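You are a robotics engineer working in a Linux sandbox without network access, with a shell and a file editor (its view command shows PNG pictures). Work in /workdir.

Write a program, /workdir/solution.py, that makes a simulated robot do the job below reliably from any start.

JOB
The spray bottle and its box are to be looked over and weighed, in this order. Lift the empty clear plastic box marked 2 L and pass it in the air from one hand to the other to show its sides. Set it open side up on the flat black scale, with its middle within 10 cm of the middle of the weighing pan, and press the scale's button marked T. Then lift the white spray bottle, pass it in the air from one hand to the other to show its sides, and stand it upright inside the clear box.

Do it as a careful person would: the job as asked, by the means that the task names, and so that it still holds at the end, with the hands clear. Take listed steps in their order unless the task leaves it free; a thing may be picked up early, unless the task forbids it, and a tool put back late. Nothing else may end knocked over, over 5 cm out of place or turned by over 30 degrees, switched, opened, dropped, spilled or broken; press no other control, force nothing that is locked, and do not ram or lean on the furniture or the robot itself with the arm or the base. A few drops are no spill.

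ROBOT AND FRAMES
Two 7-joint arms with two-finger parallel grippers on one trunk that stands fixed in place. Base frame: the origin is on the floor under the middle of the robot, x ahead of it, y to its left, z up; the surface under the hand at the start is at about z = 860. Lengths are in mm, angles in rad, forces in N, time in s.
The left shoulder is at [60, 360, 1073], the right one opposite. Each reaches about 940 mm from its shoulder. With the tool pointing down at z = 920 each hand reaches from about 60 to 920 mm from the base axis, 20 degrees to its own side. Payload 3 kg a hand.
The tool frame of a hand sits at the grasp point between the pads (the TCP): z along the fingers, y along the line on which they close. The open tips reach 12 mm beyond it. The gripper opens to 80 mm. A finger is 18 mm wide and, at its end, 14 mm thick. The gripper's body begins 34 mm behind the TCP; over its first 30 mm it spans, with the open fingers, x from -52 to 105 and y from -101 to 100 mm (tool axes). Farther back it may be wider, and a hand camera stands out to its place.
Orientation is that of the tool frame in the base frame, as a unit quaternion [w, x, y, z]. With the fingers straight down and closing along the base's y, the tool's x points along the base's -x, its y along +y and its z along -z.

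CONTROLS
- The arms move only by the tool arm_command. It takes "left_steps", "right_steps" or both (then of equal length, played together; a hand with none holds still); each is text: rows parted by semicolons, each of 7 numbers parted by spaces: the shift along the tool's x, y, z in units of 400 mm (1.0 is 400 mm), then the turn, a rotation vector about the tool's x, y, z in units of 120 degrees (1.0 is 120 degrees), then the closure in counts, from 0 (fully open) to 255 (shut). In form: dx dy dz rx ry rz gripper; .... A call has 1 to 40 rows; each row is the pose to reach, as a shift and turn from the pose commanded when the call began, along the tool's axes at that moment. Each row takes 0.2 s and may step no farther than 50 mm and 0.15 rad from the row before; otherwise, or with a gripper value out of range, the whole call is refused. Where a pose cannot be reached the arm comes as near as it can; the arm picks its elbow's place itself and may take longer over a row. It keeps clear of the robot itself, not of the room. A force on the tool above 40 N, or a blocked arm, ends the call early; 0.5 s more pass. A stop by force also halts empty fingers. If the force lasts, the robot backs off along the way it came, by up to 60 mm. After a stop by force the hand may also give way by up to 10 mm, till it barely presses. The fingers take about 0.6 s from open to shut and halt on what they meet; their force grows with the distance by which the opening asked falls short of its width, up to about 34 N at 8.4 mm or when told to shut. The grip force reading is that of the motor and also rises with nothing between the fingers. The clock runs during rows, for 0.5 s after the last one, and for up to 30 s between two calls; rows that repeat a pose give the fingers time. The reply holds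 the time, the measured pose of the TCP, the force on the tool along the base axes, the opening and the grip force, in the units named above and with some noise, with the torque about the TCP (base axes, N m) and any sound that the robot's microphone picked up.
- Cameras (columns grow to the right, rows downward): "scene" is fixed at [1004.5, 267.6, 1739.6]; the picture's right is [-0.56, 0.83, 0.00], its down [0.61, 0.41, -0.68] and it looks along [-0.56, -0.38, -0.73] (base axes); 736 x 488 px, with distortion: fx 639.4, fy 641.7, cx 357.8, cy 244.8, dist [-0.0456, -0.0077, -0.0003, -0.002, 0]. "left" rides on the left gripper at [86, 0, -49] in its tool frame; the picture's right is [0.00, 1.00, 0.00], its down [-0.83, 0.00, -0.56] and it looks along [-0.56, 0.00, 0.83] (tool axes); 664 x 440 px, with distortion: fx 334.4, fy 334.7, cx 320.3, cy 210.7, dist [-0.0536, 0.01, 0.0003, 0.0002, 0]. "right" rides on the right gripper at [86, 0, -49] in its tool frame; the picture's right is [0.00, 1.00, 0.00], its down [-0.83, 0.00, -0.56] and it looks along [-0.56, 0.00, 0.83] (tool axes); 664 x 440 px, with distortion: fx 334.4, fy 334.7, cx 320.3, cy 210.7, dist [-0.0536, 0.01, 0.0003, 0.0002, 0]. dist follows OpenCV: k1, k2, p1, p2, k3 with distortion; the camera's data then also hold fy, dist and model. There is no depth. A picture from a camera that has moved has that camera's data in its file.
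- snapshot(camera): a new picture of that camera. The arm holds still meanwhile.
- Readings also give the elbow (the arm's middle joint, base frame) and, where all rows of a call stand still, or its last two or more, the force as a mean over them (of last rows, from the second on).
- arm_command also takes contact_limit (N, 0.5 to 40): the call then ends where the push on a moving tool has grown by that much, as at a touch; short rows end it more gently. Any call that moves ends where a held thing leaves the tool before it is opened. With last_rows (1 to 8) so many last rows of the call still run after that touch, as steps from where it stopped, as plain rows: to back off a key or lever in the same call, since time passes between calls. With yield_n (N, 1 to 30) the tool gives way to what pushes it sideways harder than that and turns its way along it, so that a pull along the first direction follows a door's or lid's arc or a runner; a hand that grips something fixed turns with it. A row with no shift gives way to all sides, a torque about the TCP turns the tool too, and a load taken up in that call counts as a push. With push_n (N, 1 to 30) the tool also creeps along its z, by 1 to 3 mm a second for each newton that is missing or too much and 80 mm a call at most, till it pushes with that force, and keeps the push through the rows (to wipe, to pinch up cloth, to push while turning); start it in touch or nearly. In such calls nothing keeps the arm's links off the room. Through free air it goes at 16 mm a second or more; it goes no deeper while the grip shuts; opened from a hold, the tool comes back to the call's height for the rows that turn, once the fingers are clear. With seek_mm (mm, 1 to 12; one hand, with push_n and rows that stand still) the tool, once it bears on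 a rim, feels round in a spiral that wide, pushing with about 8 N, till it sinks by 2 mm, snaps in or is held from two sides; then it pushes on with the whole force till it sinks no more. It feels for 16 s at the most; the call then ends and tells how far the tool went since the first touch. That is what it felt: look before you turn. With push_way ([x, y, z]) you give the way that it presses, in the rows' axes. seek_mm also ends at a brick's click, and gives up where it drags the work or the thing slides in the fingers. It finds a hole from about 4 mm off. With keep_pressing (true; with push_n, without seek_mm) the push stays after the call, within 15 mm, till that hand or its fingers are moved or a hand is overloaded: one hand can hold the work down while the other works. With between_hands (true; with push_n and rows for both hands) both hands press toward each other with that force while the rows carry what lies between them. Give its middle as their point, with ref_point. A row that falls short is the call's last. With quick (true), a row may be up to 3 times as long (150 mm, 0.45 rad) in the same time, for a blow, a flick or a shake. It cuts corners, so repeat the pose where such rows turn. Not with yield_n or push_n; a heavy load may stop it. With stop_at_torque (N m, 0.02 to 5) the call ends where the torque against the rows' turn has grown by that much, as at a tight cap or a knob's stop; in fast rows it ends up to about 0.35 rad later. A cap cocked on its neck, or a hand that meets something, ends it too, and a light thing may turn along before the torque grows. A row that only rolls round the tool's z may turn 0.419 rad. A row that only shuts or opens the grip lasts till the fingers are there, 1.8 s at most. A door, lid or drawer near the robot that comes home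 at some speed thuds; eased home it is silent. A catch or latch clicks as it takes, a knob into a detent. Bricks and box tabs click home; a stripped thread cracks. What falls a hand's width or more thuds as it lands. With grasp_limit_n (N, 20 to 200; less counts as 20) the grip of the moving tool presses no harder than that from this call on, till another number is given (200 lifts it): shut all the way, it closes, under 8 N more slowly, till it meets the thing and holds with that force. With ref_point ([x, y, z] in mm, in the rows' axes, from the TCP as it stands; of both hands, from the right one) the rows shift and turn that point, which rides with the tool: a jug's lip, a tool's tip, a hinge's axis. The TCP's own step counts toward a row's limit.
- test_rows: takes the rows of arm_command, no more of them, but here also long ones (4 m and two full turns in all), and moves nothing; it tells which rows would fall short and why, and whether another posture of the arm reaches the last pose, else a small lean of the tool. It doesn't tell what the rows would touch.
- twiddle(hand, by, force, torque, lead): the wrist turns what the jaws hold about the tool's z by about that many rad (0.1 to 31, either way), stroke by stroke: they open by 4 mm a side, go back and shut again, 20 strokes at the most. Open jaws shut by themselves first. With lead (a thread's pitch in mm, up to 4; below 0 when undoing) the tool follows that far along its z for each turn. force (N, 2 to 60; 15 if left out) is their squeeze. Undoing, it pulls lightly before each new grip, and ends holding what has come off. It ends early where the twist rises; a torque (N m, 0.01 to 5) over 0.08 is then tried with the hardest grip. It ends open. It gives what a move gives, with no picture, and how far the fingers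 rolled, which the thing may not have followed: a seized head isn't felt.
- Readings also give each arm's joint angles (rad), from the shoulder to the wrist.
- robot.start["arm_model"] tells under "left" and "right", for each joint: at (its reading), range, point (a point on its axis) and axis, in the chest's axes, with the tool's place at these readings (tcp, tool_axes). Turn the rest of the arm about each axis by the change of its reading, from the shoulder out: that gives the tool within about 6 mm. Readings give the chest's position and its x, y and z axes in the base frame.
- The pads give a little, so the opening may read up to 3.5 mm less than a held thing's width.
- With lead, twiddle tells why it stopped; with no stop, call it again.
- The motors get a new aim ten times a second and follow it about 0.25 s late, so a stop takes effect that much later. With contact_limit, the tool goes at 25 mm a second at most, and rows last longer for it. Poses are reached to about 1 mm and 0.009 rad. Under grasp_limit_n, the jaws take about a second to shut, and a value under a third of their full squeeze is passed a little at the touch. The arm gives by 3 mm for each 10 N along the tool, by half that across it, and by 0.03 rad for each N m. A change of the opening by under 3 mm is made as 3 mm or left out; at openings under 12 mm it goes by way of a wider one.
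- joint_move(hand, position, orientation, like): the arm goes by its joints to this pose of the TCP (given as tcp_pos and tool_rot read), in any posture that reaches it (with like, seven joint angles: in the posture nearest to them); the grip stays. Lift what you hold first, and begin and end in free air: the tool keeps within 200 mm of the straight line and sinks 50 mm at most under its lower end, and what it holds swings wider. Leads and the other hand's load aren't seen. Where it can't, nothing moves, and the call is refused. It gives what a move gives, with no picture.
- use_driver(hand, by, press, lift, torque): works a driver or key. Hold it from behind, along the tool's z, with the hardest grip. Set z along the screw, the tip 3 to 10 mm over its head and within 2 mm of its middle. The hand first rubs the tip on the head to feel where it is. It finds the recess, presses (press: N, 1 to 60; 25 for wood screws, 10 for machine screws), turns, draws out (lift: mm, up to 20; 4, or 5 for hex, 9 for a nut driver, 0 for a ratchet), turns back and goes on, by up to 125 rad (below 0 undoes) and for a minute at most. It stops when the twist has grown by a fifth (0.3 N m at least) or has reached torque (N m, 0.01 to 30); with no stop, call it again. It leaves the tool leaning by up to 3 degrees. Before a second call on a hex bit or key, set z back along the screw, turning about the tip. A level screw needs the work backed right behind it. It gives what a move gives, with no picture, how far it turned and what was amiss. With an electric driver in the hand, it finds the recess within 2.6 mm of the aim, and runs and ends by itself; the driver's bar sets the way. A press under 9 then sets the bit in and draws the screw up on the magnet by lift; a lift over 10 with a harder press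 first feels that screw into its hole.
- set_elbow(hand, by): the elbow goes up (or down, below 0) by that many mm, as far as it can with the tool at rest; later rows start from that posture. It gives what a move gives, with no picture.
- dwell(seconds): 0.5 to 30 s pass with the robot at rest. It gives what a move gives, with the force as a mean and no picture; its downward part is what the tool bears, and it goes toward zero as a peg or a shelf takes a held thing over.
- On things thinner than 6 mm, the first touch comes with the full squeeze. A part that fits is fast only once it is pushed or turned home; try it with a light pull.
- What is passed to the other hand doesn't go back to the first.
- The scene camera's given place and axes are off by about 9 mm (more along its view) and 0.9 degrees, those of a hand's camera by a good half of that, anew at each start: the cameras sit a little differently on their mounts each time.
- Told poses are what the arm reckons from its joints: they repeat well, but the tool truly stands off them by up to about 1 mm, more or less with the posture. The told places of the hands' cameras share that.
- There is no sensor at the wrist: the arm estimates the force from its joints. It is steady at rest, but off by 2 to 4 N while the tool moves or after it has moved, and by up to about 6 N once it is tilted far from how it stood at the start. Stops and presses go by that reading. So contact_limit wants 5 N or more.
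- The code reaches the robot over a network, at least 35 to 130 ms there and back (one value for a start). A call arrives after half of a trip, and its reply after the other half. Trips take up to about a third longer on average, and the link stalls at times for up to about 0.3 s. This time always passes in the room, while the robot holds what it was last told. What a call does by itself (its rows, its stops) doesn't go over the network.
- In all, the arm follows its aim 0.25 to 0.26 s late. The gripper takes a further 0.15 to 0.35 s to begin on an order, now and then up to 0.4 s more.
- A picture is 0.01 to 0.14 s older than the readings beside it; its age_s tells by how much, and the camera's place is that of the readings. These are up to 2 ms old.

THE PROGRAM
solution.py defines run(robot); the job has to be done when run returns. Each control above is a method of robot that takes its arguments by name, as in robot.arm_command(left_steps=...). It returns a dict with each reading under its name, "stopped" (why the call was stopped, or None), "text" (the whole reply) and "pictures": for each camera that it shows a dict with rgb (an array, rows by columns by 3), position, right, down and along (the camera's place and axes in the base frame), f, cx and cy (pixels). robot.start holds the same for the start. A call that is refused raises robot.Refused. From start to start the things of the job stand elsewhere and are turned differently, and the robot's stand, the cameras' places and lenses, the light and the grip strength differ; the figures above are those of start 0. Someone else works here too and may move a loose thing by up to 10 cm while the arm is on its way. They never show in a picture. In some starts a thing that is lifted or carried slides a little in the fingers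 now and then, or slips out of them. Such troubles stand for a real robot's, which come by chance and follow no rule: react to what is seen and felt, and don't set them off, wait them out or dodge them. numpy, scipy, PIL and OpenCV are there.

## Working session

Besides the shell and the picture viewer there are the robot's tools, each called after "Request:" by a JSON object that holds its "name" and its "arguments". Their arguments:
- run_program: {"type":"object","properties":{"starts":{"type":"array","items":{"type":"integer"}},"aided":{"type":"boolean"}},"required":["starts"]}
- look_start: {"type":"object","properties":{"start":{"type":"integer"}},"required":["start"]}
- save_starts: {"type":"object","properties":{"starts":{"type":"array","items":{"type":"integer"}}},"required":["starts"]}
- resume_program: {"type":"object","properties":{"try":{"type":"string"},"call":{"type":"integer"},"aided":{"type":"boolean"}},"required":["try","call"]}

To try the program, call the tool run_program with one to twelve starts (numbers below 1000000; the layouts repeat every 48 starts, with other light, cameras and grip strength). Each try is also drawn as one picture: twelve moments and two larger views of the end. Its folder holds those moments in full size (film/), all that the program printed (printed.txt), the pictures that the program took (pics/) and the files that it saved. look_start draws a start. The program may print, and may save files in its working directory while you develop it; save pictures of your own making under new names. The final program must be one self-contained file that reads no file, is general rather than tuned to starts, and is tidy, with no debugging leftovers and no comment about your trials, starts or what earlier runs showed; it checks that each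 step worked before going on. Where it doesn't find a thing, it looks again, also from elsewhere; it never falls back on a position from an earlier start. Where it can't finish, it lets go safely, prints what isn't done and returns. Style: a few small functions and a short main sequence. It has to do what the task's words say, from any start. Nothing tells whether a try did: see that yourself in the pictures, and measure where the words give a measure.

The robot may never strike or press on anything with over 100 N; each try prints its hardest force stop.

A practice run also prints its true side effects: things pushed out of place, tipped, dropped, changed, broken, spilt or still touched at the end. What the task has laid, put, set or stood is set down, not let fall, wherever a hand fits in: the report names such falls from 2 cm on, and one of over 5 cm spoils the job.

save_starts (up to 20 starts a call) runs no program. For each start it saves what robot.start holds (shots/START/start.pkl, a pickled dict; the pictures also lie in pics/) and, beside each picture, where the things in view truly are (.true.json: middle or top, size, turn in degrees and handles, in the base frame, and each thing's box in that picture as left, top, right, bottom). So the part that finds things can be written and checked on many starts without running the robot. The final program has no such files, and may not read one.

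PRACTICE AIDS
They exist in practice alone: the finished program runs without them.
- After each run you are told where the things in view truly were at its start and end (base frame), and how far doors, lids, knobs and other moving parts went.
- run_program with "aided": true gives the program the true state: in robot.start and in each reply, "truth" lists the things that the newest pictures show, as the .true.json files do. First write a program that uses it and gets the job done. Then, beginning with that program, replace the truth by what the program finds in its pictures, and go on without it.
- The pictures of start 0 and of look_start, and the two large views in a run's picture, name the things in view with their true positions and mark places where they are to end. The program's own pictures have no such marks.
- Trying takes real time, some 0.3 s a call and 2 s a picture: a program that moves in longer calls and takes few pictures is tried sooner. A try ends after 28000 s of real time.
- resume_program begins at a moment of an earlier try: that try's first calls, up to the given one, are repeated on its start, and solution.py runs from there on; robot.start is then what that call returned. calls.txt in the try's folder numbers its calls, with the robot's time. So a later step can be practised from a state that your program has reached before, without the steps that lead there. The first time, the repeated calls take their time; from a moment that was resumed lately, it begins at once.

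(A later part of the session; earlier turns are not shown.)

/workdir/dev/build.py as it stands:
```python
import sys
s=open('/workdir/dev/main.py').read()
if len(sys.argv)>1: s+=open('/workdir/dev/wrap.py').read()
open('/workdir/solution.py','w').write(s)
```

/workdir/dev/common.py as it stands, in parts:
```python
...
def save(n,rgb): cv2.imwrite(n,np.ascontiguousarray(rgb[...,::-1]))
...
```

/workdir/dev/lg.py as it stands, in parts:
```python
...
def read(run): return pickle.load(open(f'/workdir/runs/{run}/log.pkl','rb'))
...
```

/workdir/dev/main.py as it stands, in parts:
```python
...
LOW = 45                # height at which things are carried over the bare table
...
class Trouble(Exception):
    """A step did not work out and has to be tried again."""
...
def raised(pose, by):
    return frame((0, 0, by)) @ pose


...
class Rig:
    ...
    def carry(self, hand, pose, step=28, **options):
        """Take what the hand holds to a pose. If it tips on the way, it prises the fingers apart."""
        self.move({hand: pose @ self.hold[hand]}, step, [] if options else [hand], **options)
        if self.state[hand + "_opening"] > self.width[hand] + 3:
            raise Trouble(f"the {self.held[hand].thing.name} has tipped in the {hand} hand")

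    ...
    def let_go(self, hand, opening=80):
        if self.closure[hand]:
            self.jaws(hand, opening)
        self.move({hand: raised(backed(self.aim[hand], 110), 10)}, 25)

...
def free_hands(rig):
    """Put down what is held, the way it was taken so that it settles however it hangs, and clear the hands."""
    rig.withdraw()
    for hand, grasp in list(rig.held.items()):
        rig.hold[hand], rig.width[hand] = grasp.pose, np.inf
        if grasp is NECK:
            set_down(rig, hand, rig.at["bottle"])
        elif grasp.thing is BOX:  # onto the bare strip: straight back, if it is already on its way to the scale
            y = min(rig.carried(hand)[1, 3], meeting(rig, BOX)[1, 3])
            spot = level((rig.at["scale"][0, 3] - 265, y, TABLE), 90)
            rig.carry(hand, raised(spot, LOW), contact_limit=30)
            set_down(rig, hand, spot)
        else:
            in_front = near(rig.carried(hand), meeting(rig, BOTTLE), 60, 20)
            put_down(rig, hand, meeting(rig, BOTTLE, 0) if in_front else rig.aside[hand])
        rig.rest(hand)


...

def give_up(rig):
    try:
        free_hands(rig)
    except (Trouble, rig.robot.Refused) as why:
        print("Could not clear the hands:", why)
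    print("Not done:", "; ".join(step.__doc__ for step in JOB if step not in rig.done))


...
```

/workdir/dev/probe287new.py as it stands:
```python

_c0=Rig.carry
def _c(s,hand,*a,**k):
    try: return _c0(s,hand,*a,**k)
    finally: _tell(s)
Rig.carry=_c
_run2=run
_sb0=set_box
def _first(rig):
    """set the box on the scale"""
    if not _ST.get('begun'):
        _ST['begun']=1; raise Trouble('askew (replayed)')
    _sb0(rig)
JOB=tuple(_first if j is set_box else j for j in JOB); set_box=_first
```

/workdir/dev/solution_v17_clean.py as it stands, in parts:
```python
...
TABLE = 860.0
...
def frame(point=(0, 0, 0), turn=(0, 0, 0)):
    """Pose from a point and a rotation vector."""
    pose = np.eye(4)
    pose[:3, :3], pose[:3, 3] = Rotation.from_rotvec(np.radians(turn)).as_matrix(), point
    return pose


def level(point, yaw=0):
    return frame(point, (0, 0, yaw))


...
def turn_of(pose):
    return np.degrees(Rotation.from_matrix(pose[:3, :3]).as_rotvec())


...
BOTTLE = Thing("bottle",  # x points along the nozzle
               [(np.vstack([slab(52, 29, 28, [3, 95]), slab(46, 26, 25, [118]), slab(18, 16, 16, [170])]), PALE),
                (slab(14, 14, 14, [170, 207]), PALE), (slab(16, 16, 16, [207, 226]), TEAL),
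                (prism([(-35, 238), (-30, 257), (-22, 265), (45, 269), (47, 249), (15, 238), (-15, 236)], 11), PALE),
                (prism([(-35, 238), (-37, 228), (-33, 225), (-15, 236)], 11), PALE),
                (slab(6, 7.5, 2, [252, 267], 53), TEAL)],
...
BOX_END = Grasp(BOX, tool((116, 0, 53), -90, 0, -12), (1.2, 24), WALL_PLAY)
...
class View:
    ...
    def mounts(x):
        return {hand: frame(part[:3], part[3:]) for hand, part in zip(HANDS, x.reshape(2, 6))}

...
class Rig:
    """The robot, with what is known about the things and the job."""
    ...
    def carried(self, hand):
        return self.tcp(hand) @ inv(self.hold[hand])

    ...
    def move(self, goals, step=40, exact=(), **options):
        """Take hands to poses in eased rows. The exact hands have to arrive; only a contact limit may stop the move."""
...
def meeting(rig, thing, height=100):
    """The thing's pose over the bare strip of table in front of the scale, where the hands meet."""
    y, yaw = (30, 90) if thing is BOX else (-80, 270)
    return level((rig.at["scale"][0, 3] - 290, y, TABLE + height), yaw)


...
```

Request:
{"name": "run_program", "arguments": {"starts": [299,300,301,302,303,304,305,306,307,308,309,310]}}

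```text
start 299: the program ran to its end; ended at 236 s after 112 calls; force stops 0; side effects: none; picture: runs/068_start299/film.png
truly, at the start (base frame, mm): finished parts box middle [508.0, 112.0, 901.0], turned -89.0 degrees; bench scale pan top [833.0, -150.0, 878.0], turned -90.0 degrees; bench scale tare button middle [729.0, -205.0, 879.0], slid to -0.0 (shut 0.0, open 2.0); spray bottle middle [524.0, -309.0, 995.0], turned 41.0 degrees; tray top [508.0, 112.0, 864.0], turned -89.0 degrees; spray bottle trigger middle [496.0, -333.0, 1085.0], turned to -0.0 degrees (shut 0.0, open 20.0); thick printed peg middle [705.0, 105.0, 875.0], turned -90.0 degrees; printed peg middle [720.0, 155.0, 875.0], turned -90.0 degrees; index card middle [730.0, 285.0, 861.0], turned -94.0 degrees; printed hook middle [731.0, 34.0, 864.0], turned -140.0 degrees; printed hook middle [801.0, 121.0, 864.0], turned -65.0 degrees; printed base plate middle [835.0, 265.0, 866.0], turned -86.0 degrees; printed test cube middle [810.0, 15.0, 870.0], turned -75.0 degrees; filament scrap middle [733.0, -278.0, 861.0], turned -60.0 degrees; index card middle [735.0, 435.0, 861.0], turned -87.0 degrees; printer file button middle [802.0, -444.0, 889.0], slid to -0.0 (shut 0.0, open 2.0)
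truly, at the end (base frame, mm): finished parts box middle [840.0, -119.0, 919.0], turned -55.0 degrees; bench scale pan top [833.0, -150.0, 878.0], turned -90.0 degrees; bench scale tare button middle [729.0, -205.0, 879.0], slid to -0.0 (shut 0.0, open 2.0); spray bottle middle [826.0, -103.0, 1017.0], turned 134.0 degrees; tray top [840.0, -119.0, 882.0], turned -55.0 degrees
truly, parts that move: bench scale tare button slides from 0 (shut) to 2 (open) mm: -0 at the start, -0 to 2 on the way, -0 at the end; spray bottle trigger turns from 0 (shut) to 20 (open) degrees: -0 at the start, -0 to -0 on the way, -0 at the end; printer file button slides from 0 (shut) to 2 (open) mm: -0 at the start, -0 to -0 on the way, -0 at the end; printer heat button slides from 0 (shut) to 2 (open) mm: -0 at the start, -0 to -0 on the way, -0 at the end; printer print button slides from 0 (shut) to 2 (open) mm: -0 at the start, -0 to -0 on the way, -0 at the end; print head slides from 0 (shut) to 100 (open) mm: 90 at the start, 90 to 90 on the way, 90 at the end; printer power switch turns from -11 (shut) to 11 (open) degrees: -11 at the start, -11 to -11 on the way, -11 at the end; print bed slides from -32 (shut) to 32 (open) mm: 0 at the start, 0 to 0 on the way, 0 at the end
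Done: the bottle stands in the tared box on the scale.

start 300: the program ran to its end; ended at 243 s after 111 calls; force stops 0; side effects: none; picture: runs/068_start300/film.png
truly, at the start (base frame, mm): finished parts box middle [554.0, 184.0, 901.0], turned -112.0 degrees; bench scale pan top [833.0, -150.0, 878.0], turned -90.0 degrees; bench scale tare button middle [729.0, -205.0, 879.0], slid to -0.0 (shut 0.0, open 2.0); spray bottle middle [573.0, -151.0, 995.0], turned 130.0 degrees; tray top [554.0, 184.0, 864.0], turned -112.0 degrees; spray bottle trigger middle [596.0, -179.0, 1085.0], turned to -0.0 degrees (shut 0.0, open 20.0); filament scrap middle [733.0, -278.0, 861.0], turned -60.0 degrees; index card middle [730.0, 285.0, 861.0], turned -94.0 degrees; printed peg middle [720.0, 155.0, 875.0], turned -90.0 degrees; thick printed peg middle [705.0, 105.0, 875.0], turned -90.0 degrees; index card middle [735.0, 435.0, 861.0], turned -87.0 degrees; printer file button middle [802.0, -444.0, 889.0], slid to -0.0 (shut 0.0, open 2.0); printed base plate middle [835.0, 265.0, 866.0], turned -86.0 degrees; printer heat button middle [802.0, -476.0, 889.0], slid to -0.0 (shut 0.0, open 2.0); bench scale middle [815.0, -150.0, 869.0], turned -90.0 degrees; printed hook middle [801.0, 121.0, 864.0], turned -65.0 degrees
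truly, at the end (base frame, mm): finished parts box middle [840.0, -119.0, 919.0], turned -54.0 degrees; bench scale pan top [833.0, -150.0, 878.0], turned -90.0 degrees; bench scale tare button middle [729.0, -205.0, 879.0], slid to -0.0 (shut 0.0, open 2.0); spray bottle middle [830.0, -105.0, 1017.0], turned 134.0 degrees; tray top [840.0, -119.0, 882.0], turned -54.0 degrees
truly, parts that move: bench scale tare button slides from 0 (shut) to 2 (open) mm: -0 at the start, -0 to 2 on the way, -0 at the end; spray bottle trigger turns from 0 (shut) to 20 (open) degrees: -0 at the start, -0 to -0 on the way, -0 at the end; printer file button slides from 0 (shut) to 2 (open) mm: -0 at the start, -0 to -0 on the way, -0 at the end; printer heat button slides from 0 (shut) to 2 (open) mm: -0 at the start, -0 to -0 on the way, -0 at the end; printer print button slides from 0 (shut) to 2 (open) mm: -0 at the start, -0 to -0 on the way, -0 at the end; print head slides from 0 (shut) to 100 (open) mm: 90 at the start, 90 to 90 on the way, 90 at the end; print bed slides from -32 (shut) to 32 (open) mm: 0 at the start, 0 to 0 on the way, 0 at the end; printer spool turns from 0 (shut) to 360 (open) degrees: -0 at the start, -0 to -0 on the way, -0 at the end
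Done: the bottle stands in the tared box on the scale.

start 301: the program ran to its end; ended at 235 s after 112 calls; force stops 0; side effects: none; picture: runs/068_start301/film.png
truly, at the start (base frame, mm): finished parts box middle [500.0, 298.0, 901.0], turned 110.0 degrees; bench scale pan top [783.0, -150.0, 878.0], turned -90.0 degrees; bench scale tare button middle [679.0, -205.0, 879.0], slid to -0.0 (shut 0.0, open 2.0); spray bottle middle [508.0, -255.0, 995.0], turned -113.0 degrees; tray top [500.0, 298.0, 864.0], turned 110.0 degrees; spray bottle trigger middle [522.0, -221.0, 1085.0], turned to -0.0 degrees (shut 0.0, open 20.0); index card middle [680.0, 285.0, 861.0], turned -94.0 degrees; printed peg middle [670.0, 155.0, 875.0], turned -90.0 degrees; thick printed peg middle [655.0, 105.0, 875.0], turned -90.0 degrees; printed base plate middle [785.0, 265.0, 866.0], turned -86.0 degrees; index card middle [685.0, 435.0, 861.0], turned -87.0 degrees; printed hook middle [751.0, 121.0, 864.0], turned -65.0 degrees; filament scrap middle [683.0, -278.0, 861.0], turned -60.0 degrees; index card middle [790.0, 430.0, 861.0], turned -97.0 degrees; bench scale middle [765.0, -150.0, 869.0], turned -90.0 degrees; printed hook middle [681.0, 34.0, 864.0], turned -140.0 degrees
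truly, at the end (base frame, mm): finished parts box middle [791.0, -121.0, 919.0], turned 125.0 degrees; bench scale pan top [783.0, -150.0, 878.0], turned -90.0 degrees; bench scale tare button middle [679.0, -205.0, 879.0], slid to -0.0 (shut 0.0, open 2.0); spray bottle middle [777.0, -108.0, 1017.0], turned 134.0 degrees; tray top [791.0, -121.0, 882.0], turned 125.0 degrees
truly, parts that move: bench scale tare button slides from 0 (shut) to 2 (open) mm: -0 at the start, -0 to 2 on the way, -0 at the end; spray bottle trigger turns from 0 (shut) to 20 (open) degrees: -0 at the start, -0 to -0 on the way, -0 at the end; print head slides from 0 (shut) to 100 (open) mm: 90 at the start, 90 to 90 on the way, 90 at the end; printer spool turns from 0 (shut) to 360 (open) degrees: -0 at the start, -0 to -0 on the way, -0 at the end; printer file button slides from 0 (shut) to 2 (open) mm: -0 at the start, -0 to -0 on the way, -0 at the end; printer heat button slides from 0 (shut) to 2 (open) mm: -0 at the start, -0 to -0 on the way, -0 at the end; print bed slides from -32 (shut) to 32 (open) mm: 0 at the start, 0 to 0 on the way, 0 at the end; printer carriage slides from -55 (shut) to 30 (open) mm: 0 at the start, 0 to 0 on the way, 0 at the end
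Done: the bottle stands in the tared box on the scale.

start 302: the program ran to its end; ended at 238 s after 112 calls; force stops 0; side effects: none; picture: runs/068_start302/film.png
truly, at the start (base frame, mm): finished parts box middle [444.0, 173.0, 901.0], turned -97.0 degrees; bench scale pan top [733.0, -150.0, 878.0], turned -90.0 degrees; bench scale tare button middle [629.0, -205.0, 879.0], slid to -0.0 (shut 0.0, open 2.0); spray bottle middle [378.0, -206.0, 995.0], turned 87.0 degrees; tray top [444.0, 173.0, 864.0], turned -97.0 degrees; spray bottle trigger middle [376.0, -243.0, 1085.0], turned to -0.0 degrees (shut 0.0, open 20.0); filament scrap middle [633.0, -278.0, 861.0], turned -60.0 degrees; printed peg middle [620.0, 155.0, 875.0], turned -90.0 degrees; thick printed peg middle [605.0, 105.0, 875.0], turned -90.0 degrees; printer file button middle [702.0, -444.0, 889.0], slid to -0.0 (shut 0.0, open 2.0); print head middle [841.0, -451.0, 1080.0], slid to 90.0 (shut 0.0, open 100.0); printed hook middle [701.0, 121.0, 864.0], turned -65.0 degrees; index card middle [630.0, 285.0, 861.0], turned -94.0 degrees; printer heat button middle [702.0, -476.0, 889.0], slid to -0.0 (shut 0.0, open 2.0); printed hook middle [631.0, 34.0, 864.0], turned -140.0 degrees; printed base plate middle [735.0, 265.0, 866.0], turned -86.0 degrees
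truly, at the end (base frame, mm): finished parts box middle [739.0, -115.0, 919.0], turned -54.0 degrees; bench scale pan top [733.0, -150.0, 878.0], turned -90.0 degrees; bench scale tare button middle [629.0, -205.0, 879.0], slid to -0.0 (shut 0.0, open 2.0); spray bottle middle [729.0, -100.0, 1017.0], turned 134.0 degrees; tray top [739.0, -115.0, 882.0], turned -54.0 degrees; spray bottle trigger middle [755.0, -126.0, 1107.0], turned to -0.0 degrees (shut 0.0, open 20.0)
truly, parts that move: bench scale tare button slides from 0 (shut) to 2 (open) mm: -0 at the start, -0 to 2 on the way, -0 at the end; spray bottle trigger turns from 0 (shut) to 20 (open) degrees: -0 at the start, -0 to -0 on the way, -0 at the end; printer file button slides from 0 (shut) to 2 (open) mm: -0 at the start, -0 to -0 on the way, -0 at the end; print head slides from 0 (shut) to 100 (open) mm: 90 at the start, 90 to 90 on the way, 90 at the end; printer heat button slides from 0 (shut) to 2 (open) mm: -0 at the start, -0 to -0 on the way, -0 at the end; printer print button slides from 0 (shut) to 2 (open) mm: -0 at the start, -0 to -0 on the way, -0 at the end; print bed slides from -32 (shut) to 32 (open) mm: 0 at the start, 0 to 0 on the way, 0 at the end; printer power switch turns from -11 (shut) to 11 (open) degrees: -11 at the start, -11 to -11 on the way, -11 at the end
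Done: the bottle stands in the tared box on the scale.

start 303: the program ran to its end; ended at 150 s after 81 calls; force stops 0; side effects: tray is still touched; tray doesn't lie flat; picture: runs/068_start303/film.png
truly, at the start (base frame, mm): finished parts box middle [543.0, 239.0, 901.0], turned -64.0 degrees; bench scale pan top [833.0, -200.0, 878.0], turned -90.0 degrees; bench scale tare button middle [729.0, -255.0, 879.0], slid to -0.0 (shut 0.0, open 2.0); spray bottle middle [614.0, -272.0, 995.0], turned 88.0 degrees; tray top [543.0, 239.0, 864.0], turned -64.0 degrees; spray bottle trigger middle [613.0, -308.0, 1085.0], turned to -0.0 degrees (shut 0.0, open 20.0); thick printed peg middle [705.0, 55.0, 875.0], turned -90.0 degrees; printed peg middle [720.0, 105.0, 875.0], turned -90.0 degrees; index card middle [730.0, 235.0, 861.0], turned -94.0 degrees; printed hook middle [731.0, -16.0, 864.0], turned -140.0 degrees; printed hook middle [801.0, 71.0, 864.0], turned -65.0 degrees; printed base plate middle [835.0, 215.0, 866.0], turned -86.0 degrees; printed test cube middle [810.0, -35.0, 870.0], turned -75.0 degrees; index card middle [735.0, 385.0, 861.0], turned -87.0 degrees; filament scrap middle [733.0, -328.0, 861.0], turned -60.0 degrees
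truly, at the end (base frame, mm): finished parts box middle [569.0, 16.0, 963.0], turned -90.0 degrees; bench scale pan top [833.0, -200.0, 878.0], turned -90.0 degrees; bench scale tare button middle [729.0, -255.0, 879.0], slid to -0.0 (shut 0.0, open 2.0); spray bottle middle [571.0, -602.0, 995.0], turned 70.0 degrees; tray top [569.0, 26.0, 927.0], turned -90.0 degrees; thick printed peg middle [705.0, 55.0, 875.0], turned -90.0 degrees; printed peg middle [720.0, 105.0, 875.0], turned -90.0 degrees; index card middle [730.0, 235.0, 861.0], turned -94.0 degrees; printed hook middle [731.0, -16.0, 864.0], turned -140.0 degrees; printed hook middle [801.0, 71.0, 864.0], turned -65.0 degrees; printed base plate middle [835.0, 215.0, 866.0], turned -86.0 degrees; printed test cube middle [810.0, -35.0, 870.0], turned -75.0 degrees; index card middle [735.0, 385.0, 861.0], turned -87.0 degrees; spray bottle trigger middle [558.0, -636.0, 1085.0], turned to -0.0 degrees (shut 0.0, open 20.0); index card middle [840.0, 380.0, 861.0], turned -97.0 degrees; washer middle [955.0, -5.0, 875.0], turned -90.0 degrees
truly, parts that move: bench scale tare button slides from 0 (shut) to 2 (open) mm: -0 at the start, -0 to -0 on the way, -0 at the end; spray bottle trigger turns from 0 (shut) to 20 (open) degrees: -0 at the start, -0 to -0 on the way, -0 at the end; print head slides from 0 (shut) to 100 (open) mm: 90 at the start, 90 to 90 on the way, 90 at the end; printer file button slides from 0 (shut) to 2 (open) mm: -0 at the start, -0 to -0 on the way, -0 at the end; printer heat button slides from 0 (shut) to 2 (open) mm: -0 at the start, -0 to -0 on the way, -0 at the end; printer print button slides from 0 (shut) to 2 (open) mm: -0 at the start, -0 to -0 on the way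, -0 at the end; printer power switch turns from -11 (shut) to 11 (open) degrees: -11 at the start, -11 to -11 on the way, -11 at the end; print bed slides from -32 (shut) to 32 (open) mm: 0 at the start, 0 to 0 on the way, 0 at the end
Trouble while trying to pass the box from the left hand to the right: the box hangs askew in the left hand
Trouble while trying to pass the box from the left hand to the right: something is in the way under the box
Trouble while trying to pass the box from the left hand to the right: something is in the way under the box
Trouble while trying to pass the box from the left hand to the right: something is in the way under the box
Trouble while trying to pass the box from the left hand to the right: something is in the way under the box
Trouble while trying to pass the box from the left hand to the right: something is in the way under the box
Trouble while trying to pass the box from the left hand to the right: something is in the way under the box
Trouble while trying to pass the box from the left hand to the right: something is in the way under the box
Could not clear the hands: something is in the way under the box
Not done: pass the box from the left hand to the right; set the box on the scale; press T; pass the bottle from the right hand to the left; stand the bottle in the box; see the bottle upright in the box, with the hands clear

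start 304: the program ran to its end; ended at 239 s after 112 calls; force stops 0; side effects: none; picture: runs/068_start304/film.png
truly, at the start (base frame, mm): finished parts box middle [447.0, 257.0, 901.0], turned 171.0 degrees; bench scale pan top [733.0, -150.0, 878.0], turned -90.0 degrees; bench scale tare button middle [629.0, -205.0, 879.0], slid to -0.0 (shut 0.0, open 2.0); spray bottle middle [547.0, -109.0, 995.0], turned 85.0 degrees; tray top [447.0, 257.0, 864.0], turned 171.0 degrees; spray bottle trigger middle [543.0, -145.0, 1085.0], turned to -0.0 degrees (shut 0.0, open 20.0); print head middle [841.0, -452.0, 1080.0], slid to 90.0 (shut 0.0, open 100.0); printed peg middle [620.0, 155.0, 875.0], turned -90.0 degrees; bench scale middle [715.0, -150.0, 869.0], turned -90.0 degrees; index card middle [630.0, 285.0, 861.0], turned -94.0 degrees; filament scrap middle [633.0, -278.0, 861.0], turned -60.0 degrees; thick printed peg middle [605.0, 105.0, 875.0], turned -90.0 degrees; printer spool middle [908.0, -450.0, 1138.0], turned to -0.0 degrees (shut 0.0, open 360.0); filament scrap middle [809.0, -252.0, 861.0], turned 20.0 degrees; printed base plate middle [735.0, 265.0, 866.0], turned -86.0 degrees; printed hook middle [701.0, 121.0, 864.0], turned -65.0 degrees
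truly, at the end (base frame, mm): finished parts box middle [736.0, -116.0, 919.0], turned -54.0 degrees; bench scale pan top [733.0, -150.0, 878.0], turned -90.0 degrees; bench scale tare button middle [629.0, -205.0, 879.0], slid to -0.0 (shut 0.0, open 2.0); spray bottle middle [725.0, -100.0, 1017.0], turned 134.0 degrees; tray top [736.0, -116.0, 882.0], turned -54.0 degrees; spray bottle trigger middle [751.0, -126.0, 1107.0], turned to -0.0 degrees (shut 0.0, open 20.0)
truly, parts that move: bench scale tare button slides from 0 (shut) to 2 (open) mm: -0 at the start, -0 to 2 on the way, -0 at the end; spray bottle trigger turns from 0 (shut) to 20 (open) degrees: -0 at the start, -0 to -0 on the way, -0 at the end; print head slides from 0 (shut) to 100 (open) mm: 90 at the start, 90 to 90 on the way, 90 at the end; printer spool turns from 0 (shut) to 360 (open) degrees: -0 at the start, -0 to -0 on the way, -0 at the end; printer file button slides from 0 (shut) to 2 (open) mm: -0 at the start, -0 to -0 on the way, -0 at the end; print bed slides from -32 (shut) to 32 (open) mm: 0 at the start, 0 to 0 on the way, 0 at the end; printer carriage slides from -55 (shut) to 30 (open) mm: 0 at the start, 0 to 0 on the way, 0 at the end; printer power switch turns from -11 (shut) to 11 (open) degrees: -11 at the start, -11 to -11 on the way, -11 at the end
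Done: the bottle stands in the tared box on the scale.

start 305: the program ran to its end; ended at 227 s after 110 calls; force stops 0; side effects: none; picture: runs/068_start305/film.png
truly, at the start (base frame, mm): finished parts box middle [564.0, 198.0, 901.0], turned -102.0 degrees; bench scale pan top [833.0, -150.0, 878.0], turned -90.0 degrees; bench scale tare button middle [729.0, -205.0, 879.0], slid to -0.0 (shut 0.0, open 2.0); spray bottle middle [525.0, -319.0, 995.0], turned -39.0 degrees; tray top [564.0, 198.0, 864.0], turned -102.0 degrees; spray bottle trigger middle [496.0, -296.0, 1085.0], turned to -0.0 degrees (shut 0.0, open 20.0); printed peg middle [720.0, 155.0, 875.0], turned -90.0 degrees; thick printed peg middle [705.0, 105.0, 875.0], turned -90.0 degrees; index card middle [730.0, 285.0, 861.0], turned -94.0 degrees; filament scrap middle [733.0, -278.0, 861.0], turned -60.0 degrees; printed hook middle [731.0, 34.0, 864.0], turned -140.0 degrees; printed hook middle [801.0, 121.0, 864.0], turned -65.0 degrees; print head middle [941.0, -452.0, 1080.0], slid to 90.0 (shut 0.0, open 100.0); printed base plate middle [835.0, 265.0, 866.0], turned -86.0 degrees; printer file button middle [802.0, -444.0, 889.0], slid to -0.0 (shut 0.0, open 2.0); printed test cube middle [810.0, 15.0, 870.0], turned -75.0 degrees
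truly, at the end (base frame, mm): finished parts box middle [840.0, -118.0, 919.0], turned -54.0 degrees; bench scale pan top [833.0, -150.0, 878.0], turned -90.0 degrees; bench scale tare button middle [729.0, -205.0, 879.0], slid to -0.0 (shut 0.0, open 2.0); spray bottle middle [828.0, -103.0, 1017.0], turned 134.0 degrees; tray top [840.0, -118.0, 882.0], turned -54.0 degrees
truly, parts that move: bench scale tare button slides from 0 (shut) to 2 (open) mm: -0 at the start, -0 to 2 on the way, -0 at the end; spray bottle trigger turns from 0 (shut) to 20 (open) degrees: -0 at the start, -0 to -0 on the way, -0 at the end; print head slides from 0 (shut) to 100 (open) mm: 90 at the start, 90 to 90 on the way, 90 at the end; printer file button slides from 0 (shut) to 2 (open) mm: -0 at the start, -0 to -0 on the way, -0 at the end; printer heat button slides from 0 (shut) to 2 (open) mm: -0 at the start, -0 to -0 on the way, -0 at the end; printer print button slides from 0 (shut) to 2 (open) mm: -0 at the start, -0 to -0 on the way, -0 at the end; printer power switch turns from -11 (shut) to 11 (open) degrees: -11 at the start, -11 to -11 on the way, -11 at the end; print bed slides from -32 (shut) to 32 (open) mm: 0 at the start, 0 to 0 on the way, 0 at the end
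Done: the bottle stands in the tared box on the scale.

start 306: the program ran to its end; ended at 300 s after 153 calls; force stops 0; side effects: none; picture: runs/068_start306/film.png
truly, at the start (base frame, mm): finished parts box middle [516.0, 159.0, 901.0], turned 94.0 degrees; bench scale pan top [833.0, -150.0, 878.0], turned -90.0 degrees; bench scale tare button middle [729.0, -205.0, 879.0], slid to -0.0 (shut 0.0, open 2.0); spray bottle middle [472.0, -276.0, 995.0], turned 144.0 degrees; tray top [516.0, 159.0, 864.0], turned 94.0 degrees; spray bottle trigger middle [502.0, -298.0, 1085.0], turned to -0.0 degrees (shut 0.0, open 20.0); printed peg middle [720.0, 155.0, 875.0], turned -90.0 degrees; thick printed peg middle [705.0, 105.0, 875.0], turned -90.0 degrees; index card middle [730.0, 285.0, 861.0], turned -94.0 degrees; printed hook middle [731.0, 34.0, 864.0], turned -140.0 degrees; printed hook middle [801.0, 121.0, 864.0], turned -65.0 degrees; printed base plate middle [835.0, 265.0, 866.0], turned -86.0 degrees; filament scrap middle [733.0, -278.0, 861.0], turned -60.0 degrees; index card middle [735.0, 435.0, 861.0], turned -87.0 degrees; printed test cube middle [810.0, 15.0, 870.0], turned -75.0 degrees
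truly, at the end (base frame, mm): finished parts box middle [841.0, -118.0, 919.0], turned 126.0 degrees; bench scale pan top [833.0, -150.0, 878.0], turned -90.0 degrees; bench scale tare button middle [729.0, -205.0, 879.0], slid to -0.0 (shut 0.0, open 2.0); spray bottle middle [833.0, -102.0, 1017.0], turned 134.0 degrees; tray top [841.0, -118.0, 882.0], turned 126.0 degrees
truly, parts that move: bench scale tare button slides from 0 (shut) to 2 (open) mm: -0 at the start, -0 to 2 on the way, -0 at the end; spray bottle trigger turns from 0 (shut) to 20 (open) degrees: -0 at the start, -0 to -0 on the way, -0 at the end; printer file button slides from 0 (shut) to 2 (open) mm: -0 at the start, -0 to -0 on the way, -0 at the end; printer heat button slides from 0 (shut) to 2 (open) mm: -0 at the start, -0 to -0 on the way, -0 at the end; printer print button slides from 0 (shut) to 2 (open) mm: -0 at the start, -0 to -0 on the way, -0 at the end; print bed slides from -32 (shut) to 32 (open) mm: 0 at the start, 0 to 0 on the way, 0 at the end; printer power switch turns from -11 (shut) to 11 (open) degrees: -11 at the start, -11 to -11 on the way, -11 at the end; print head slides from 0 (shut) to 100 (open) mm: 90 at the start, 90 to 90 on the way, 90 at the end
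The bottle slid in the right hand and is taken anew.
Trouble while trying to pass the box from the left hand to the right: the box slipped out of the left hand
Done: the bottle stands in the tared box on the scale.

start 307: the program ran to its end; ended at 229 s after 111 calls; force stops 0; side effects: none; picture: runs/068_start307/film.png
truly, at the start (base frame, mm): finished parts box middle [442.0, 111.0, 901.0], turned 62.0 degrees; bench scale pan top [733.0, -150.0, 878.0], turned -90.0 degrees; bench scale tare button middle [629.0, -205.0, 879.0], slid to -0.0 (shut 0.0, open 2.0); spray bottle middle [371.0, -162.0, 995.0], turned -27.0 degrees; tray top [442.0, 111.0, 864.0], turned 62.0 degrees; spray bottle trigger middle [338.0, -145.0, 1085.0], turned to -0.0 degrees (shut 0.0, open 20.0); filament scrap middle [633.0, -278.0, 861.0], turned -60.0 degrees; thick printed peg middle [605.0, 105.0, 875.0], turned -90.0 degrees; printed peg middle [620.0, 155.0, 875.0], turned -90.0 degrees; bench scale middle [715.0, -150.0, 869.0], turned -90.0 degrees; printed hook middle [701.0, 121.0, 864.0], turned -65.0 degrees; printed hook middle [631.0, 34.0, 864.0], turned -140.0 degrees; printer file button middle [702.0, -444.0, 889.0], slid to -0.0 (shut 0.0, open 2.0); index card middle [630.0, 285.0, 861.0], turned -94.0 degrees; print head middle [841.0, -452.0, 1080.0], slid to 90.0 (shut 0.0, open 100.0); printed test cube middle [710.0, 15.0, 870.0], turned -75.0 degrees
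truly, at the end (base frame, mm): finished parts box middle [740.0, -117.0, 919.0], turned 126.0 degrees; bench scale pan top [733.0, -150.0, 878.0], turned -90.0 degrees; bench scale tare button middle [629.0, -205.0, 879.0], slid to -0.0 (shut 0.0, open 2.0); spray bottle middle [726.0, -102.0, 1017.0], turned 134.0 degrees; tray top [740.0, -117.0, 882.0], turned 126.0 degrees; spray bottle trigger middle [752.0, -128.0, 1107.0], turned to -0.0 degrees (shut 0.0, open 20.0)
truly, parts that move: bench scale tare button slides from 0 (shut) to 2 (open) mm: -0 at the start, -0 to 2 on the way, -0 at the end; spray bottle trigger turns from 0 (shut) to 20 (open) degrees: -0 at the start, -0 to -0 on the way, -0 at the end; printer file button slides from 0 (shut) to 2 (open) mm: -0 at the start, -0 to -0 on the way, -0 at the end; print head slides from 0 (shut) to 100 (open) mm: 90 at the start, 90 to 90 on the way, 90 at the end; printer spool turns from 0 (shut) to 360 (open) degrees: -0 at the start, -0 to -0 on the way, -0 at the end; printer power switch turns from -11 (shut) to 11 (open) degrees: -11 at the start, -11 to -11 on the way, -11 at the end; printer print button slides from 0 (shut) to 2 (open) mm: -0 at the start, -0 to -0 on the way, -0 at the end; printer heat button slides from 0 (shut) to 2 (open) mm: -0 at the start, -0 to -0 on the way, -0 at the end
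Done: the bottle stands in the tared box on the scale.

start 308: the program ran to its end; ended at 238 s after 114 calls; force stops 0; side effects: none; picture: runs/068_start308/film.png
truly, at the start (base frame, mm): finished parts box middle [486.0, 148.0, 901.0], turned -163.0 degrees; bench scale pan top [783.0, -200.0, 878.0], turned -90.0 degrees; bench scale tare button middle [679.0, -255.0, 879.0], slid to -0.0 (shut 0.0, open 2.0); spray bottle middle [523.0, -235.0, 995.0], turned 160.0 degrees; tray top [486.0, 148.0, 864.0], turned -163.0 degrees; spray bottle trigger middle [558.0, -247.0, 1085.0], turned to -0.0 degrees (shut 0.0, open 20.0); printed peg middle [670.0, 105.0, 875.0], turned -90.0 degrees; thick printed peg middle [655.0, 55.0, 875.0], turned -90.0 degrees; index card middle [680.0, 235.0, 861.0], turned -94.0 degrees; printed hook middle [681.0, -16.0, 864.0], turned -140.0 degrees; printed hook middle [751.0, 71.0, 864.0], turned -65.0 degrees; printed base plate middle [785.0, 215.0, 866.0], turned -86.0 degrees; index card middle [685.0, 385.0, 861.0], turned -87.0 degrees; printed test cube middle [760.0, -35.0, 870.0], turned -75.0 degrees; filament scrap middle [683.0, -328.0, 861.0], turned -60.0 degrees; index card middle [790.0, 380.0, 861.0], turned -97.0 degrees
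truly, at the end (base frame, mm): finished parts box middle [787.0, -165.0, 919.0], turned -54.0 degrees; bench scale pan top [783.0, -200.0, 878.0], turned -90.0 degrees; bench scale tare button middle [679.0, -255.0, 879.0], slid to -0.0 (shut 0.0, open 2.0); spray bottle middle [778.0, -149.0, 1017.0], turned 134.0 degrees; tray top [787.0, -165.0, 882.0], turned -54.0 degrees
truly, parts that move: bench scale tare button slides from 0 (shut) to 2 (open) mm: -0 at the start, -0 to 2 on the way, -0 at the end; spray bottle trigger turns from 0 (shut) to 20 (open) degrees: -0 at the start, -0 to -0 on the way, -0 at the end; print head slides from 0 (shut) to 100 (open) mm: 90 at the start, 90 to 90 on the way, 90 at the end; printer spool turns from 0 (shut) to 360 (open) degrees: -0 at the start, -0 to -0 on the way, -0 at the end; print bed slides from -32 (shut) to 32 (open) mm: 0 at the start, 0 to 0 on the way, 0 at the end; printer carriage slides from -55 (shut) to 30 (open) mm: 0 at the start, 0 to 0 on the way, 0 at the end; printer power switch turns from -11 (shut) to 11 (open) degrees: -11 at the start, -11 to -11 on the way, -11 at the end; printer print button slides from 0 (shut) to 2 (open) mm: -0 at the start, -0 to -0 on the way, -0 at the end
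Done: the bottle stands in the tared box on the scale.

start 309: the program ran to its end; ended at 235 s after 113 calls; force stops 0; side effects: none; picture: runs/068_start309/film.png
truly, at the start (base frame, mm): finished parts box middle [464.0, 47.0, 901.0], turned -82.0 degrees; bench scale pan top [783.0, -150.0, 878.0], turned -90.0 degrees; bench scale tare button middle [679.0, -205.0, 879.0], slid to -0.0 (shut 0.0, open 2.0); spray bottle middle [582.0, -264.0, 995.0], turned -124.0 degrees; tray top [464.0, 47.0, 864.0], turned -82.0 degrees; spray bottle trigger middle [603.0, -234.0, 1085.0], turned to -0.0 degrees (shut 0.0, open 20.0); thick printed peg middle [655.0, 105.0, 875.0], turned -90.0 degrees; printed peg middle [670.0, 155.0, 875.0], turned -90.0 degrees; filament scrap middle [683.0, -278.0, 861.0], turned -60.0 degrees; index card middle [680.0, 285.0, 861.0], turned -94.0 degrees; printed hook middle [681.0, 34.0, 864.0], turned -140.0 degrees; printer file button middle [752.0, -444.0, 889.0], slid to -0.0 (shut 0.0, open 2.0); print head middle [891.0, -451.0, 1080.0], slid to 90.0 (shut 0.0, open 100.0); printer heat button middle [752.0, -476.0, 889.0], slid to -0.0 (shut 0.0, open 2.0); printed hook middle [751.0, 121.0, 864.0], turned -65.0 degrees; printer print button middle [752.0, -508.0, 889.0], slid to -0.0 (shut 0.0, open 2.0)
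truly, at the end (base frame, mm): finished parts box middle [789.0, -118.0, 919.0], turned -54.0 degrees; bench scale pan top [783.0, -150.0, 878.0], turned -90.0 degrees; bench scale tare button middle [679.0, -205.0, 879.0], slid to -0.0 (shut 0.0, open 2.0); spray bottle middle [779.0, -103.0, 1017.0], turned 135.0 degrees; tray top [789.0, -118.0, 882.0], turned -54.0 degrees
truly, parts that move: bench scale tare button slides from 0 (shut) to 2 (open) mm: -0 at the start, -0 to 2 on the way, -0 at the end; spray bottle trigger turns from 0 (shut) to 20 (open) degrees: -0 at the start, -0 to -0 on the way, -0 at the end; printer file button slides from 0 (shut) to 2 (open) mm: -0 at the start, -0 to -0 on the way, -0 at the end; print head slides from 0 (shut) to 100 (open) mm: 90 at the start, 90 to 90 on the way, 90 at the end; printer heat button slides from 0 (shut) to 2 (open) mm: -0 at the start, -0 to -0 on the way, -0 at the end; printer print button slides from 0 (shut) to 2 (open) mm: -0 at the start, -0 to -0 on the way, -0 at the end; printer power switch turns from -11 (shut) to 11 (open) degrees: -11 at the start, -11 to -11 on the way, -11 at the end; print bed slides from -32 (shut) to 32 (open) mm: 0 at the start, 0 to 0 on the way, 0 at the end
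Done: the bottle stands in the tared box on the scale.

start 310: the program ran to its end; ended at 232 s after 111 calls; force stops 0; side effects: none; picture: runs/068_start310/film.png
truly, at the start (base frame, mm): finished parts box middle [507.0, 375.0, 901.0], turned 85.0 degrees; bench scale pan top [783.0, -100.0, 878.0], turned -90.0 degrees; bench scale tare button middle [679.0, -155.0, 879.0], slid to -0.0 (shut 0.0, open 2.0); spray bottle middle [575.0, -156.0, 995.0], turned -48.0 degrees; tray top [507.0, 375.0, 864.0], turned 85.0 degrees; spray bottle trigger middle [551.0, -129.0, 1085.0], turned to -0.0 degrees (shut 0.0, open 20.0); filament scrap middle [683.0, -228.0, 861.0], turned -60.0 degrees; print head middle [891.0, -402.0, 1080.0], slid to 90.0 (shut 0.0, open 100.0); bench scale middle [765.0, -100.0, 869.0], turned -90.0 degrees; printer file button middle [752.0, -394.0, 889.0], slid to -0.0 (shut 0.0, open 2.0); printer spool middle [958.0, -400.0, 1138.0], turned to -0.0 degrees (shut 0.0, open 360.0); filament scrap middle [859.0, -202.0, 861.0], turned 20.0 degrees; printer heat button middle [752.0, -426.0, 889.0], slid to -0.0 (shut 0.0, open 2.0); print bed middle [870.0, -400.0, 933.0], slid to 0.0 (shut -32.0, open 32.0); printer carriage middle [890.0, -383.0, 923.0], slid to 0.0 (shut -55.0, open 30.0); small filament printer middle [879.0, -400.0, 1030.0], turned -90.0 degrees
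truly, at the end (base frame, mm): finished parts box middle [788.0, -68.0, 919.0], turned 126.0 degrees; bench scale pan top [783.0, -100.0, 878.0], turned -90.0 degrees; bench scale tare button middle [679.0, -155.0, 879.0], slid to -0.0 (shut 0.0, open 2.0); spray bottle middle [779.0, -51.0, 1017.0], turned 134.0 degrees; tray top [788.0, -68.0, 882.0], turned 126.0 degrees
truly, parts that move: bench scale tare button slides from 0 (shut) to 2 (open) mm: -0 at the start, -0 to 2 on the way, -0 at the end; spray bottle trigger turns from 0 (shut) to 20 (open) degrees: -0 at the start, -0 to -0 on the way, -0 at the end; print head slides from 0 (shut) to 100 (open) mm: 90 at the start, 90 to 90 on the way, 90 at the end; printer file button slides from 0 (shut) to 2 (open) mm: -0 at the start, -0 to -0 on the way, -0 at the end; printer spool turns from 0 (shut) to 360 (open) degrees: -0 at the start, -0 to -0 on the way, -0 at the end; printer heat button slides from 0 (shut) to 2 (open) mm: -0 at the start, -0 to -0 on the way, -0 at the end; print bed slides from -32 (shut) to 32 (open) mm: 0 at the start, 0 to 0 on the way, 0 at the end; printer carriage slides from -55 (shut) to 30 (open) mm: 0 at the start, 0 to 0 on the way, 0 at the end
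Done: the bottle stands in the tared box on the scale.
```

```bash
cd /workdir; sed -n 40,60p runs/068_start303/calls.txt | paste - - - -; python3 - <<'E'
from PIL import Image
import glob
d='runs/068_start303/'
f=sorted(glob.glob(d+'film/*.png')); print([x.split('/')[-1] for x in f]); p=sorted(glob.glob(d+'pics/*right.png')); print(p[-1])
W=Image.new('RGB',(1200,400))
for k,n in enumerate((p[-1],f[-1])):
    i=Image.open(n).convert('RGB'); i.thumbnail((600,400)); W.paste(i,(k*600,0))
W.save('out/b.png')
E
```

```text
40 71.5 s arm_command	41 71.5 s snapshot	42 73.7 s arm_command	43 77.3 s arm_command
44 79.2 s arm_command	45 82.2 s arm_command	46 86.3 s arm_command	47 86.3 s snapshot
48 89.0 s arm_command	49 93.0 s arm_command	50 96.0 s arm_command	51 97.0 s arm_command
52 98.5 s arm_command	53 100.4 s arm_command	54 102.9 s arm_command	55 104.2 s arm_command
56 105.7 s arm_command	57 107.6 s arm_command	58 110.0 s arm_command	59 111.2 s arm_command
60 112.7 s arm_command			
['00_0s.png', '01_13s.png', '02_36s.png', '03_49s.png', '04_64s.png', '05_77s.png', '06_86s.png', '07_98s.png', '08_110s.png', '09_124s.png', '10_138s.png', '11_150s.png']
runs/068_start303/pics/058_right.png
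```

View /workdir/out/b.png

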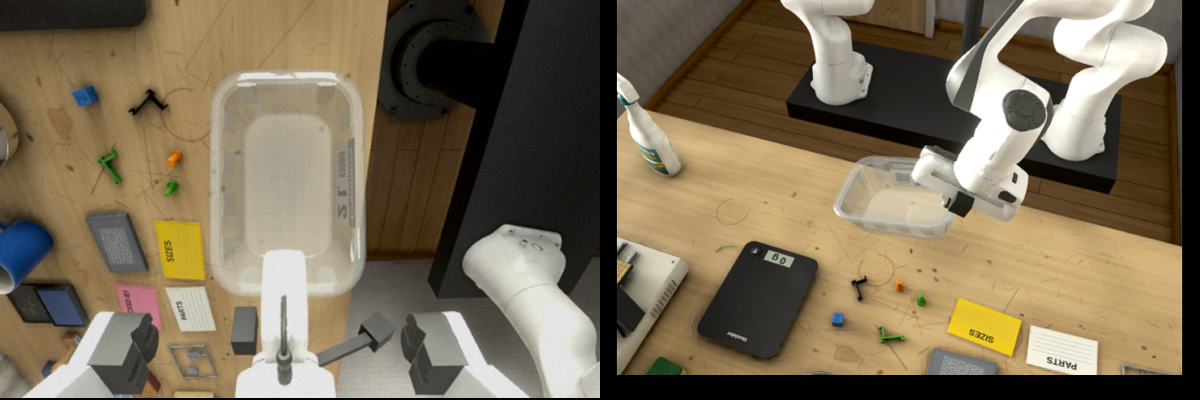

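```bash
cd /workdir && python3 - <<'E'
import sys; sys.path.insert(0,'dev')
import rp, main as m, numpy as np
mt=rp.mounts('068_start303')
s={h:(np.round(mt[h][:3,3],2).tolist(),np.round(m.turn_of(mt[h]),2).tolist()) for h in mt}
open('dev/probe303.py','w').write(f'''
# ======== dev probe: go on from 068_start303, call 49 (right hand withdrawn, tipped box in the left hand)
_init0=Rig.__init__
def _init(s,robot):
    _init0(s,robot)
    s.mount={{h:frame(*v) for h,v in {s}.items()}}
    s.at={{'scale':level((833,-200,860),0),'box':level((543,239,860),116),'bottle':level((572,-600,860),250)}}
    s.aside={{'right':level((573,-600,860),250),'left':frame((0,300,0))@meeting(s,BOTTLE,0)}}
    s.held['left'],s.hold['left'],s.width['left'],s.closure['left']=BOX_END,BOX_END.pose,np.inf,255
    s.done={{survey,clear_way,set_box,press_tare,pass_bottle,stand_bottle,check_end}}
Rig.__init__=_init
def _tell(s,h='left'):
    tr=s.robot.snapshot(camera='scene').get('truth',[])
    print('TRUE z%.0f'%(s.carried(h)[2,3]-TABLE),[(t.get('centre'),t.get('tilt')) for t in tr if t['name']=='finished parts box'],'F',s.state[h+'_contact_force'],'M',s.state[h+'_wrist_torque'],'op',s.state[h+'_opening'],'g',s.state[h+'_grip_force'])
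''')
open('dev/probe303a.py','w').write('''
def run(robot):
    rig=Rig(robot); _tell(rig)
    for z in (70,60,52,46,40,34,28,20,12,4,-2):
        rig.move({'left':level((568,30,TABLE+z),90)@BOX_END.pose},10); _tell(rig)
        if rig.state['left_contact_force'][2]>28: break
    print(' '*3000)
''')
E
python3 dev/build.py dev && cat dev/probe303.py dev/probe303a.py >> solution.py
```

```text
(no output)
```

Request:
{"name": "resume_program", "arguments": {"try": "068_start303", "call": 49, "aided": true}}

```text
start 303: the program ran to its end; ended at 113 s after 23 calls; force stops 0; side effects: tray is still touched; picture: runs/069_start303/film.png
truly, at the start (base frame, mm): finished parts box middle [543.0, 239.0, 901.0], turned -64.0 degrees; bench scale pan top [833.0, -200.0, 878.0], turned -90.0 degrees; bench scale tare button middle [729.0, -255.0, 879.0], slid to -0.0 (shut 0.0, open 2.0); spray bottle middle [614.0, -272.0, 995.0], turned 88.0 degrees; tray top [543.0, 239.0, 864.0], turned -64.0 degrees; spray bottle trigger middle [613.0, -308.0, 1085.0], turned to -0.0 degrees (shut 0.0, open 20.0); thick printed peg middle [705.0, 55.0, 875.0], turned -90.0 degrees; printed peg middle [720.0, 105.0, 875.0], turned -90.0 degrees; index card middle [730.0, 235.0, 861.0], turned -94.0 degrees; printed hook middle [731.0, -16.0, 864.0], turned -140.0 degrees; printed hook middle [801.0, 71.0, 864.0], turned -65.0 degrees; printed base plate middle [835.0, 215.0, 866.0], turned -86.0 degrees; printed test cube middle [810.0, -35.0, 870.0], turned -75.0 degrees; index card middle [735.0, 385.0, 861.0], turned -87.0 degrees; filament scrap middle [733.0, -328.0, 861.0], turned -60.0 degrees
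truly, at the end (base frame, mm): finished parts box middle [566.0, 32.0, 904.0], turned -90.0 degrees; bench scale pan top [833.0, -200.0, 878.0], turned -90.0 degrees; bench scale tare button middle [729.0, -255.0, 879.0], slid to -0.0 (shut 0.0, open 2.0); spray bottle middle [571.0, -602.0, 995.0], turned 70.0 degrees; tray top [566.0, 31.0, 867.0], turned -90.0 degrees; printed peg middle [720.0, 105.0, 875.0], turned -90.0 degrees; thick printed peg middle [705.0, 55.0, 875.0], turned -90.0 degrees; index card middle [730.0, 235.0, 861.0], turned -94.0 degrees; printed hook middle [731.0, -16.0, 864.0], turned -140.0 degrees; printed hook middle [801.0, 71.0, 864.0], turned -65.0 degrees; printed base plate middle [835.0, 215.0, 866.0], turned -86.0 degrees; index card middle [735.0, 385.0, 861.0], turned -87.0 degrees; printed test cube middle [810.0, -35.0, 870.0], turned -75.0 degrees; index card middle [840.0, 380.0, 861.0], turned -97.0 degrees; spray bottle trigger middle [558.0, -636.0, 1085.0], turned to -0.0 degrees (shut 0.0, open 20.0); filament scrap middle [928.0, 299.0, 861.0], turned -110.0 degrees
truly, parts that move: bench scale tare button slides from 0 (shut) to 2 (open) mm: -0 at the start, -0 to -0 on the way, -0 at the end; spray bottle trigger turns from 0 (shut) to 20 (open) degrees: -0 at the start, -0 to -0 on the way, -0 at the end; print head slides from 0 (shut) to 100 (open) mm: 90 at the start, 90 to 90 on the way, 90 at the end; printer file button slides from 0 (shut) to 2 (open) mm: -0 at the start, -0 to -0 on the way, -0 at the end; printer heat button slides from 0 (shut) to 2 (open) mm: -0 at the start, -0 to -0 on the way, -0 at the end; printer print button slides from 0 (shut) to 2 (open) mm: -0 at the start, -0 to -0 on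 the way, -0 at the end; printer power switch turns from -11 (shut) to 11 (open) degrees: -11 at the start, -11 to -11 on the way, -11 at the end; print bed slides from -32 (shut) to 32 (open) mm: 0 at the start, 0 to 0 on the way, 0 at the end
```

```bash
cd /workdir && grep TRUE runs/069_start303/printed.txt
```

```text
TRUE z99 [([542.0, 58.0, 948.0], 30)] F [-0.9, -0.2, -1.0] M [0.25, -0.12, 0.05] op 13.7 g 23.2
TRUE z76 [([565.0, 48.0, 935.0], 22)] F [-1.3, 2.0, 6.6] M [-0.85, 0.14, -0.39] op 11.2 g 23.4
TRUE z74 [([566.0, 48.0, 933.0], 20)] F [0.1, 3.9, 18.7] M [-2.54, 0.61, -0.25] op 11.4 g 22.8
TRUE z48 [([568.0, 41.0, 925.0], 15)] F [-1.4, 2.6, 12.9] M [-2.24, -0.16, -0.11] op 13.7 g 23.3
TRUE z46 [([568.0, 42.0, 923.0], 14)] F [-0.9, 7.7, 17.9] M [-2.96, 0.51, -0.32] op 13.7 g 22.8
TRUE z40 [([568.0, 41.0, 920.0], 12)] F [1.8, 4.9, 14.4] M [-2.29, 0.25, 0.26] op 14.1 g 22.5
TRUE z35 [([569.0, 41.0, 918.0], 10)] F [1.4, 4.8, 16.3] M [-2.48, 0.2, 0.2] op 14.2 g 22.9
TRUE z27 [([567.0, 36.0, 915.0], 8)] F [0.5, 4.3, 16.4] M [-2.81, -0.27, -0.02] op 14.8 g 22.9
TRUE z21 [([567.0, 36.0, 911.0], 6)] F [0.4, 3.0, 17.6] M [-3.18, -0.36, 0.14] op 15.4 g 23.2
TRUE z-5 [([563.0, 33.0, 904.0], 2)] F [1.1, 2.0, 2.5] M [-0.66, 0.12, 0.17] op 16.5 g 22.8
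TRUE z-1 [([566.0, 32.0, 905.0], 1)] F [0.4, 0.5, 1.3] M [0.12, 0.04, -0.13] op 16.1 g 23.2
TRUE z-2 [([566.0, 32.0, 904.0], 0)] F [1.1, 0.5, 1.3] M [0.22, 0.09, 0.02] op 16.1 g 23.0
```

```bash
cd /workdir && python3 - <<'E'
s=open('dev/main.py').read()
old='''            rig.carry(hand, raised(spot, LOW), contact_limit=30)
'''
new='''            rig.carry(hand, raised(spot, LOW), contact_limit=30)
            rig.carry(hand, raised(spot, 5), 2, contact_limit=24)  # eases it flat if it is wedged aslant
'''
assert s.count(old)==1; s=s.replace(old,new)
old='''def give_up(rig):
    try:
        free_hands(rig)
    except (Trouble, rig.robot.Refused) as why:
        print("Could not clear the hands:", why)
'''
new='''def release(rig):
    """Lower what is still held until it bears on anything, and let go there."""
    for hand in list(rig.held):
        rig.move({hand: raised(rig.aim[hand], TABLE - rig.carried(hand)[2, 3])}, 3, contact_limit=14)
        rig.let_go(hand)


def give_up(rig):
    for clear in (free_hands, release):
        try:
            clear(rig)
        except (Trouble, rig.robot.Refused) as why:
            print("Trouble while clearing the hands:", why)
'''
assert s.count(old)==1; s=s.replace(old,new)
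open('dev/main.py','w').write(s)
print(max(len(l) for l in s.splitlines()))
open('dev/probe303b.py','w').write('''
_c0=Rig.carry
def _c(s,hand,*a,**k):
    try: return _c0(s,hand,*a,**k)
    finally:
        if hand in s.held: _tell(s,hand)
Rig.carry=_c
_pb0=pass_box
def _first(rig):
    """pass the box"""
    if not _ST.get('begun'):
        _ST['begun']=1; raise Trouble('askew (replayed)')
    _pb0(rig)
    rig.done.add(pass_box)
    print('GIVE-UP TEST: release only'); release(rig)
JOB=tuple(_first if j is pass_box else j for j in JOB); pass_box=_first
''')
E
cp dev/main.py dev/main_v18.py; python3 dev/build.py dev && cat dev/probe303.py dev/probe303b.py >> solution.py
```

```text
120
```

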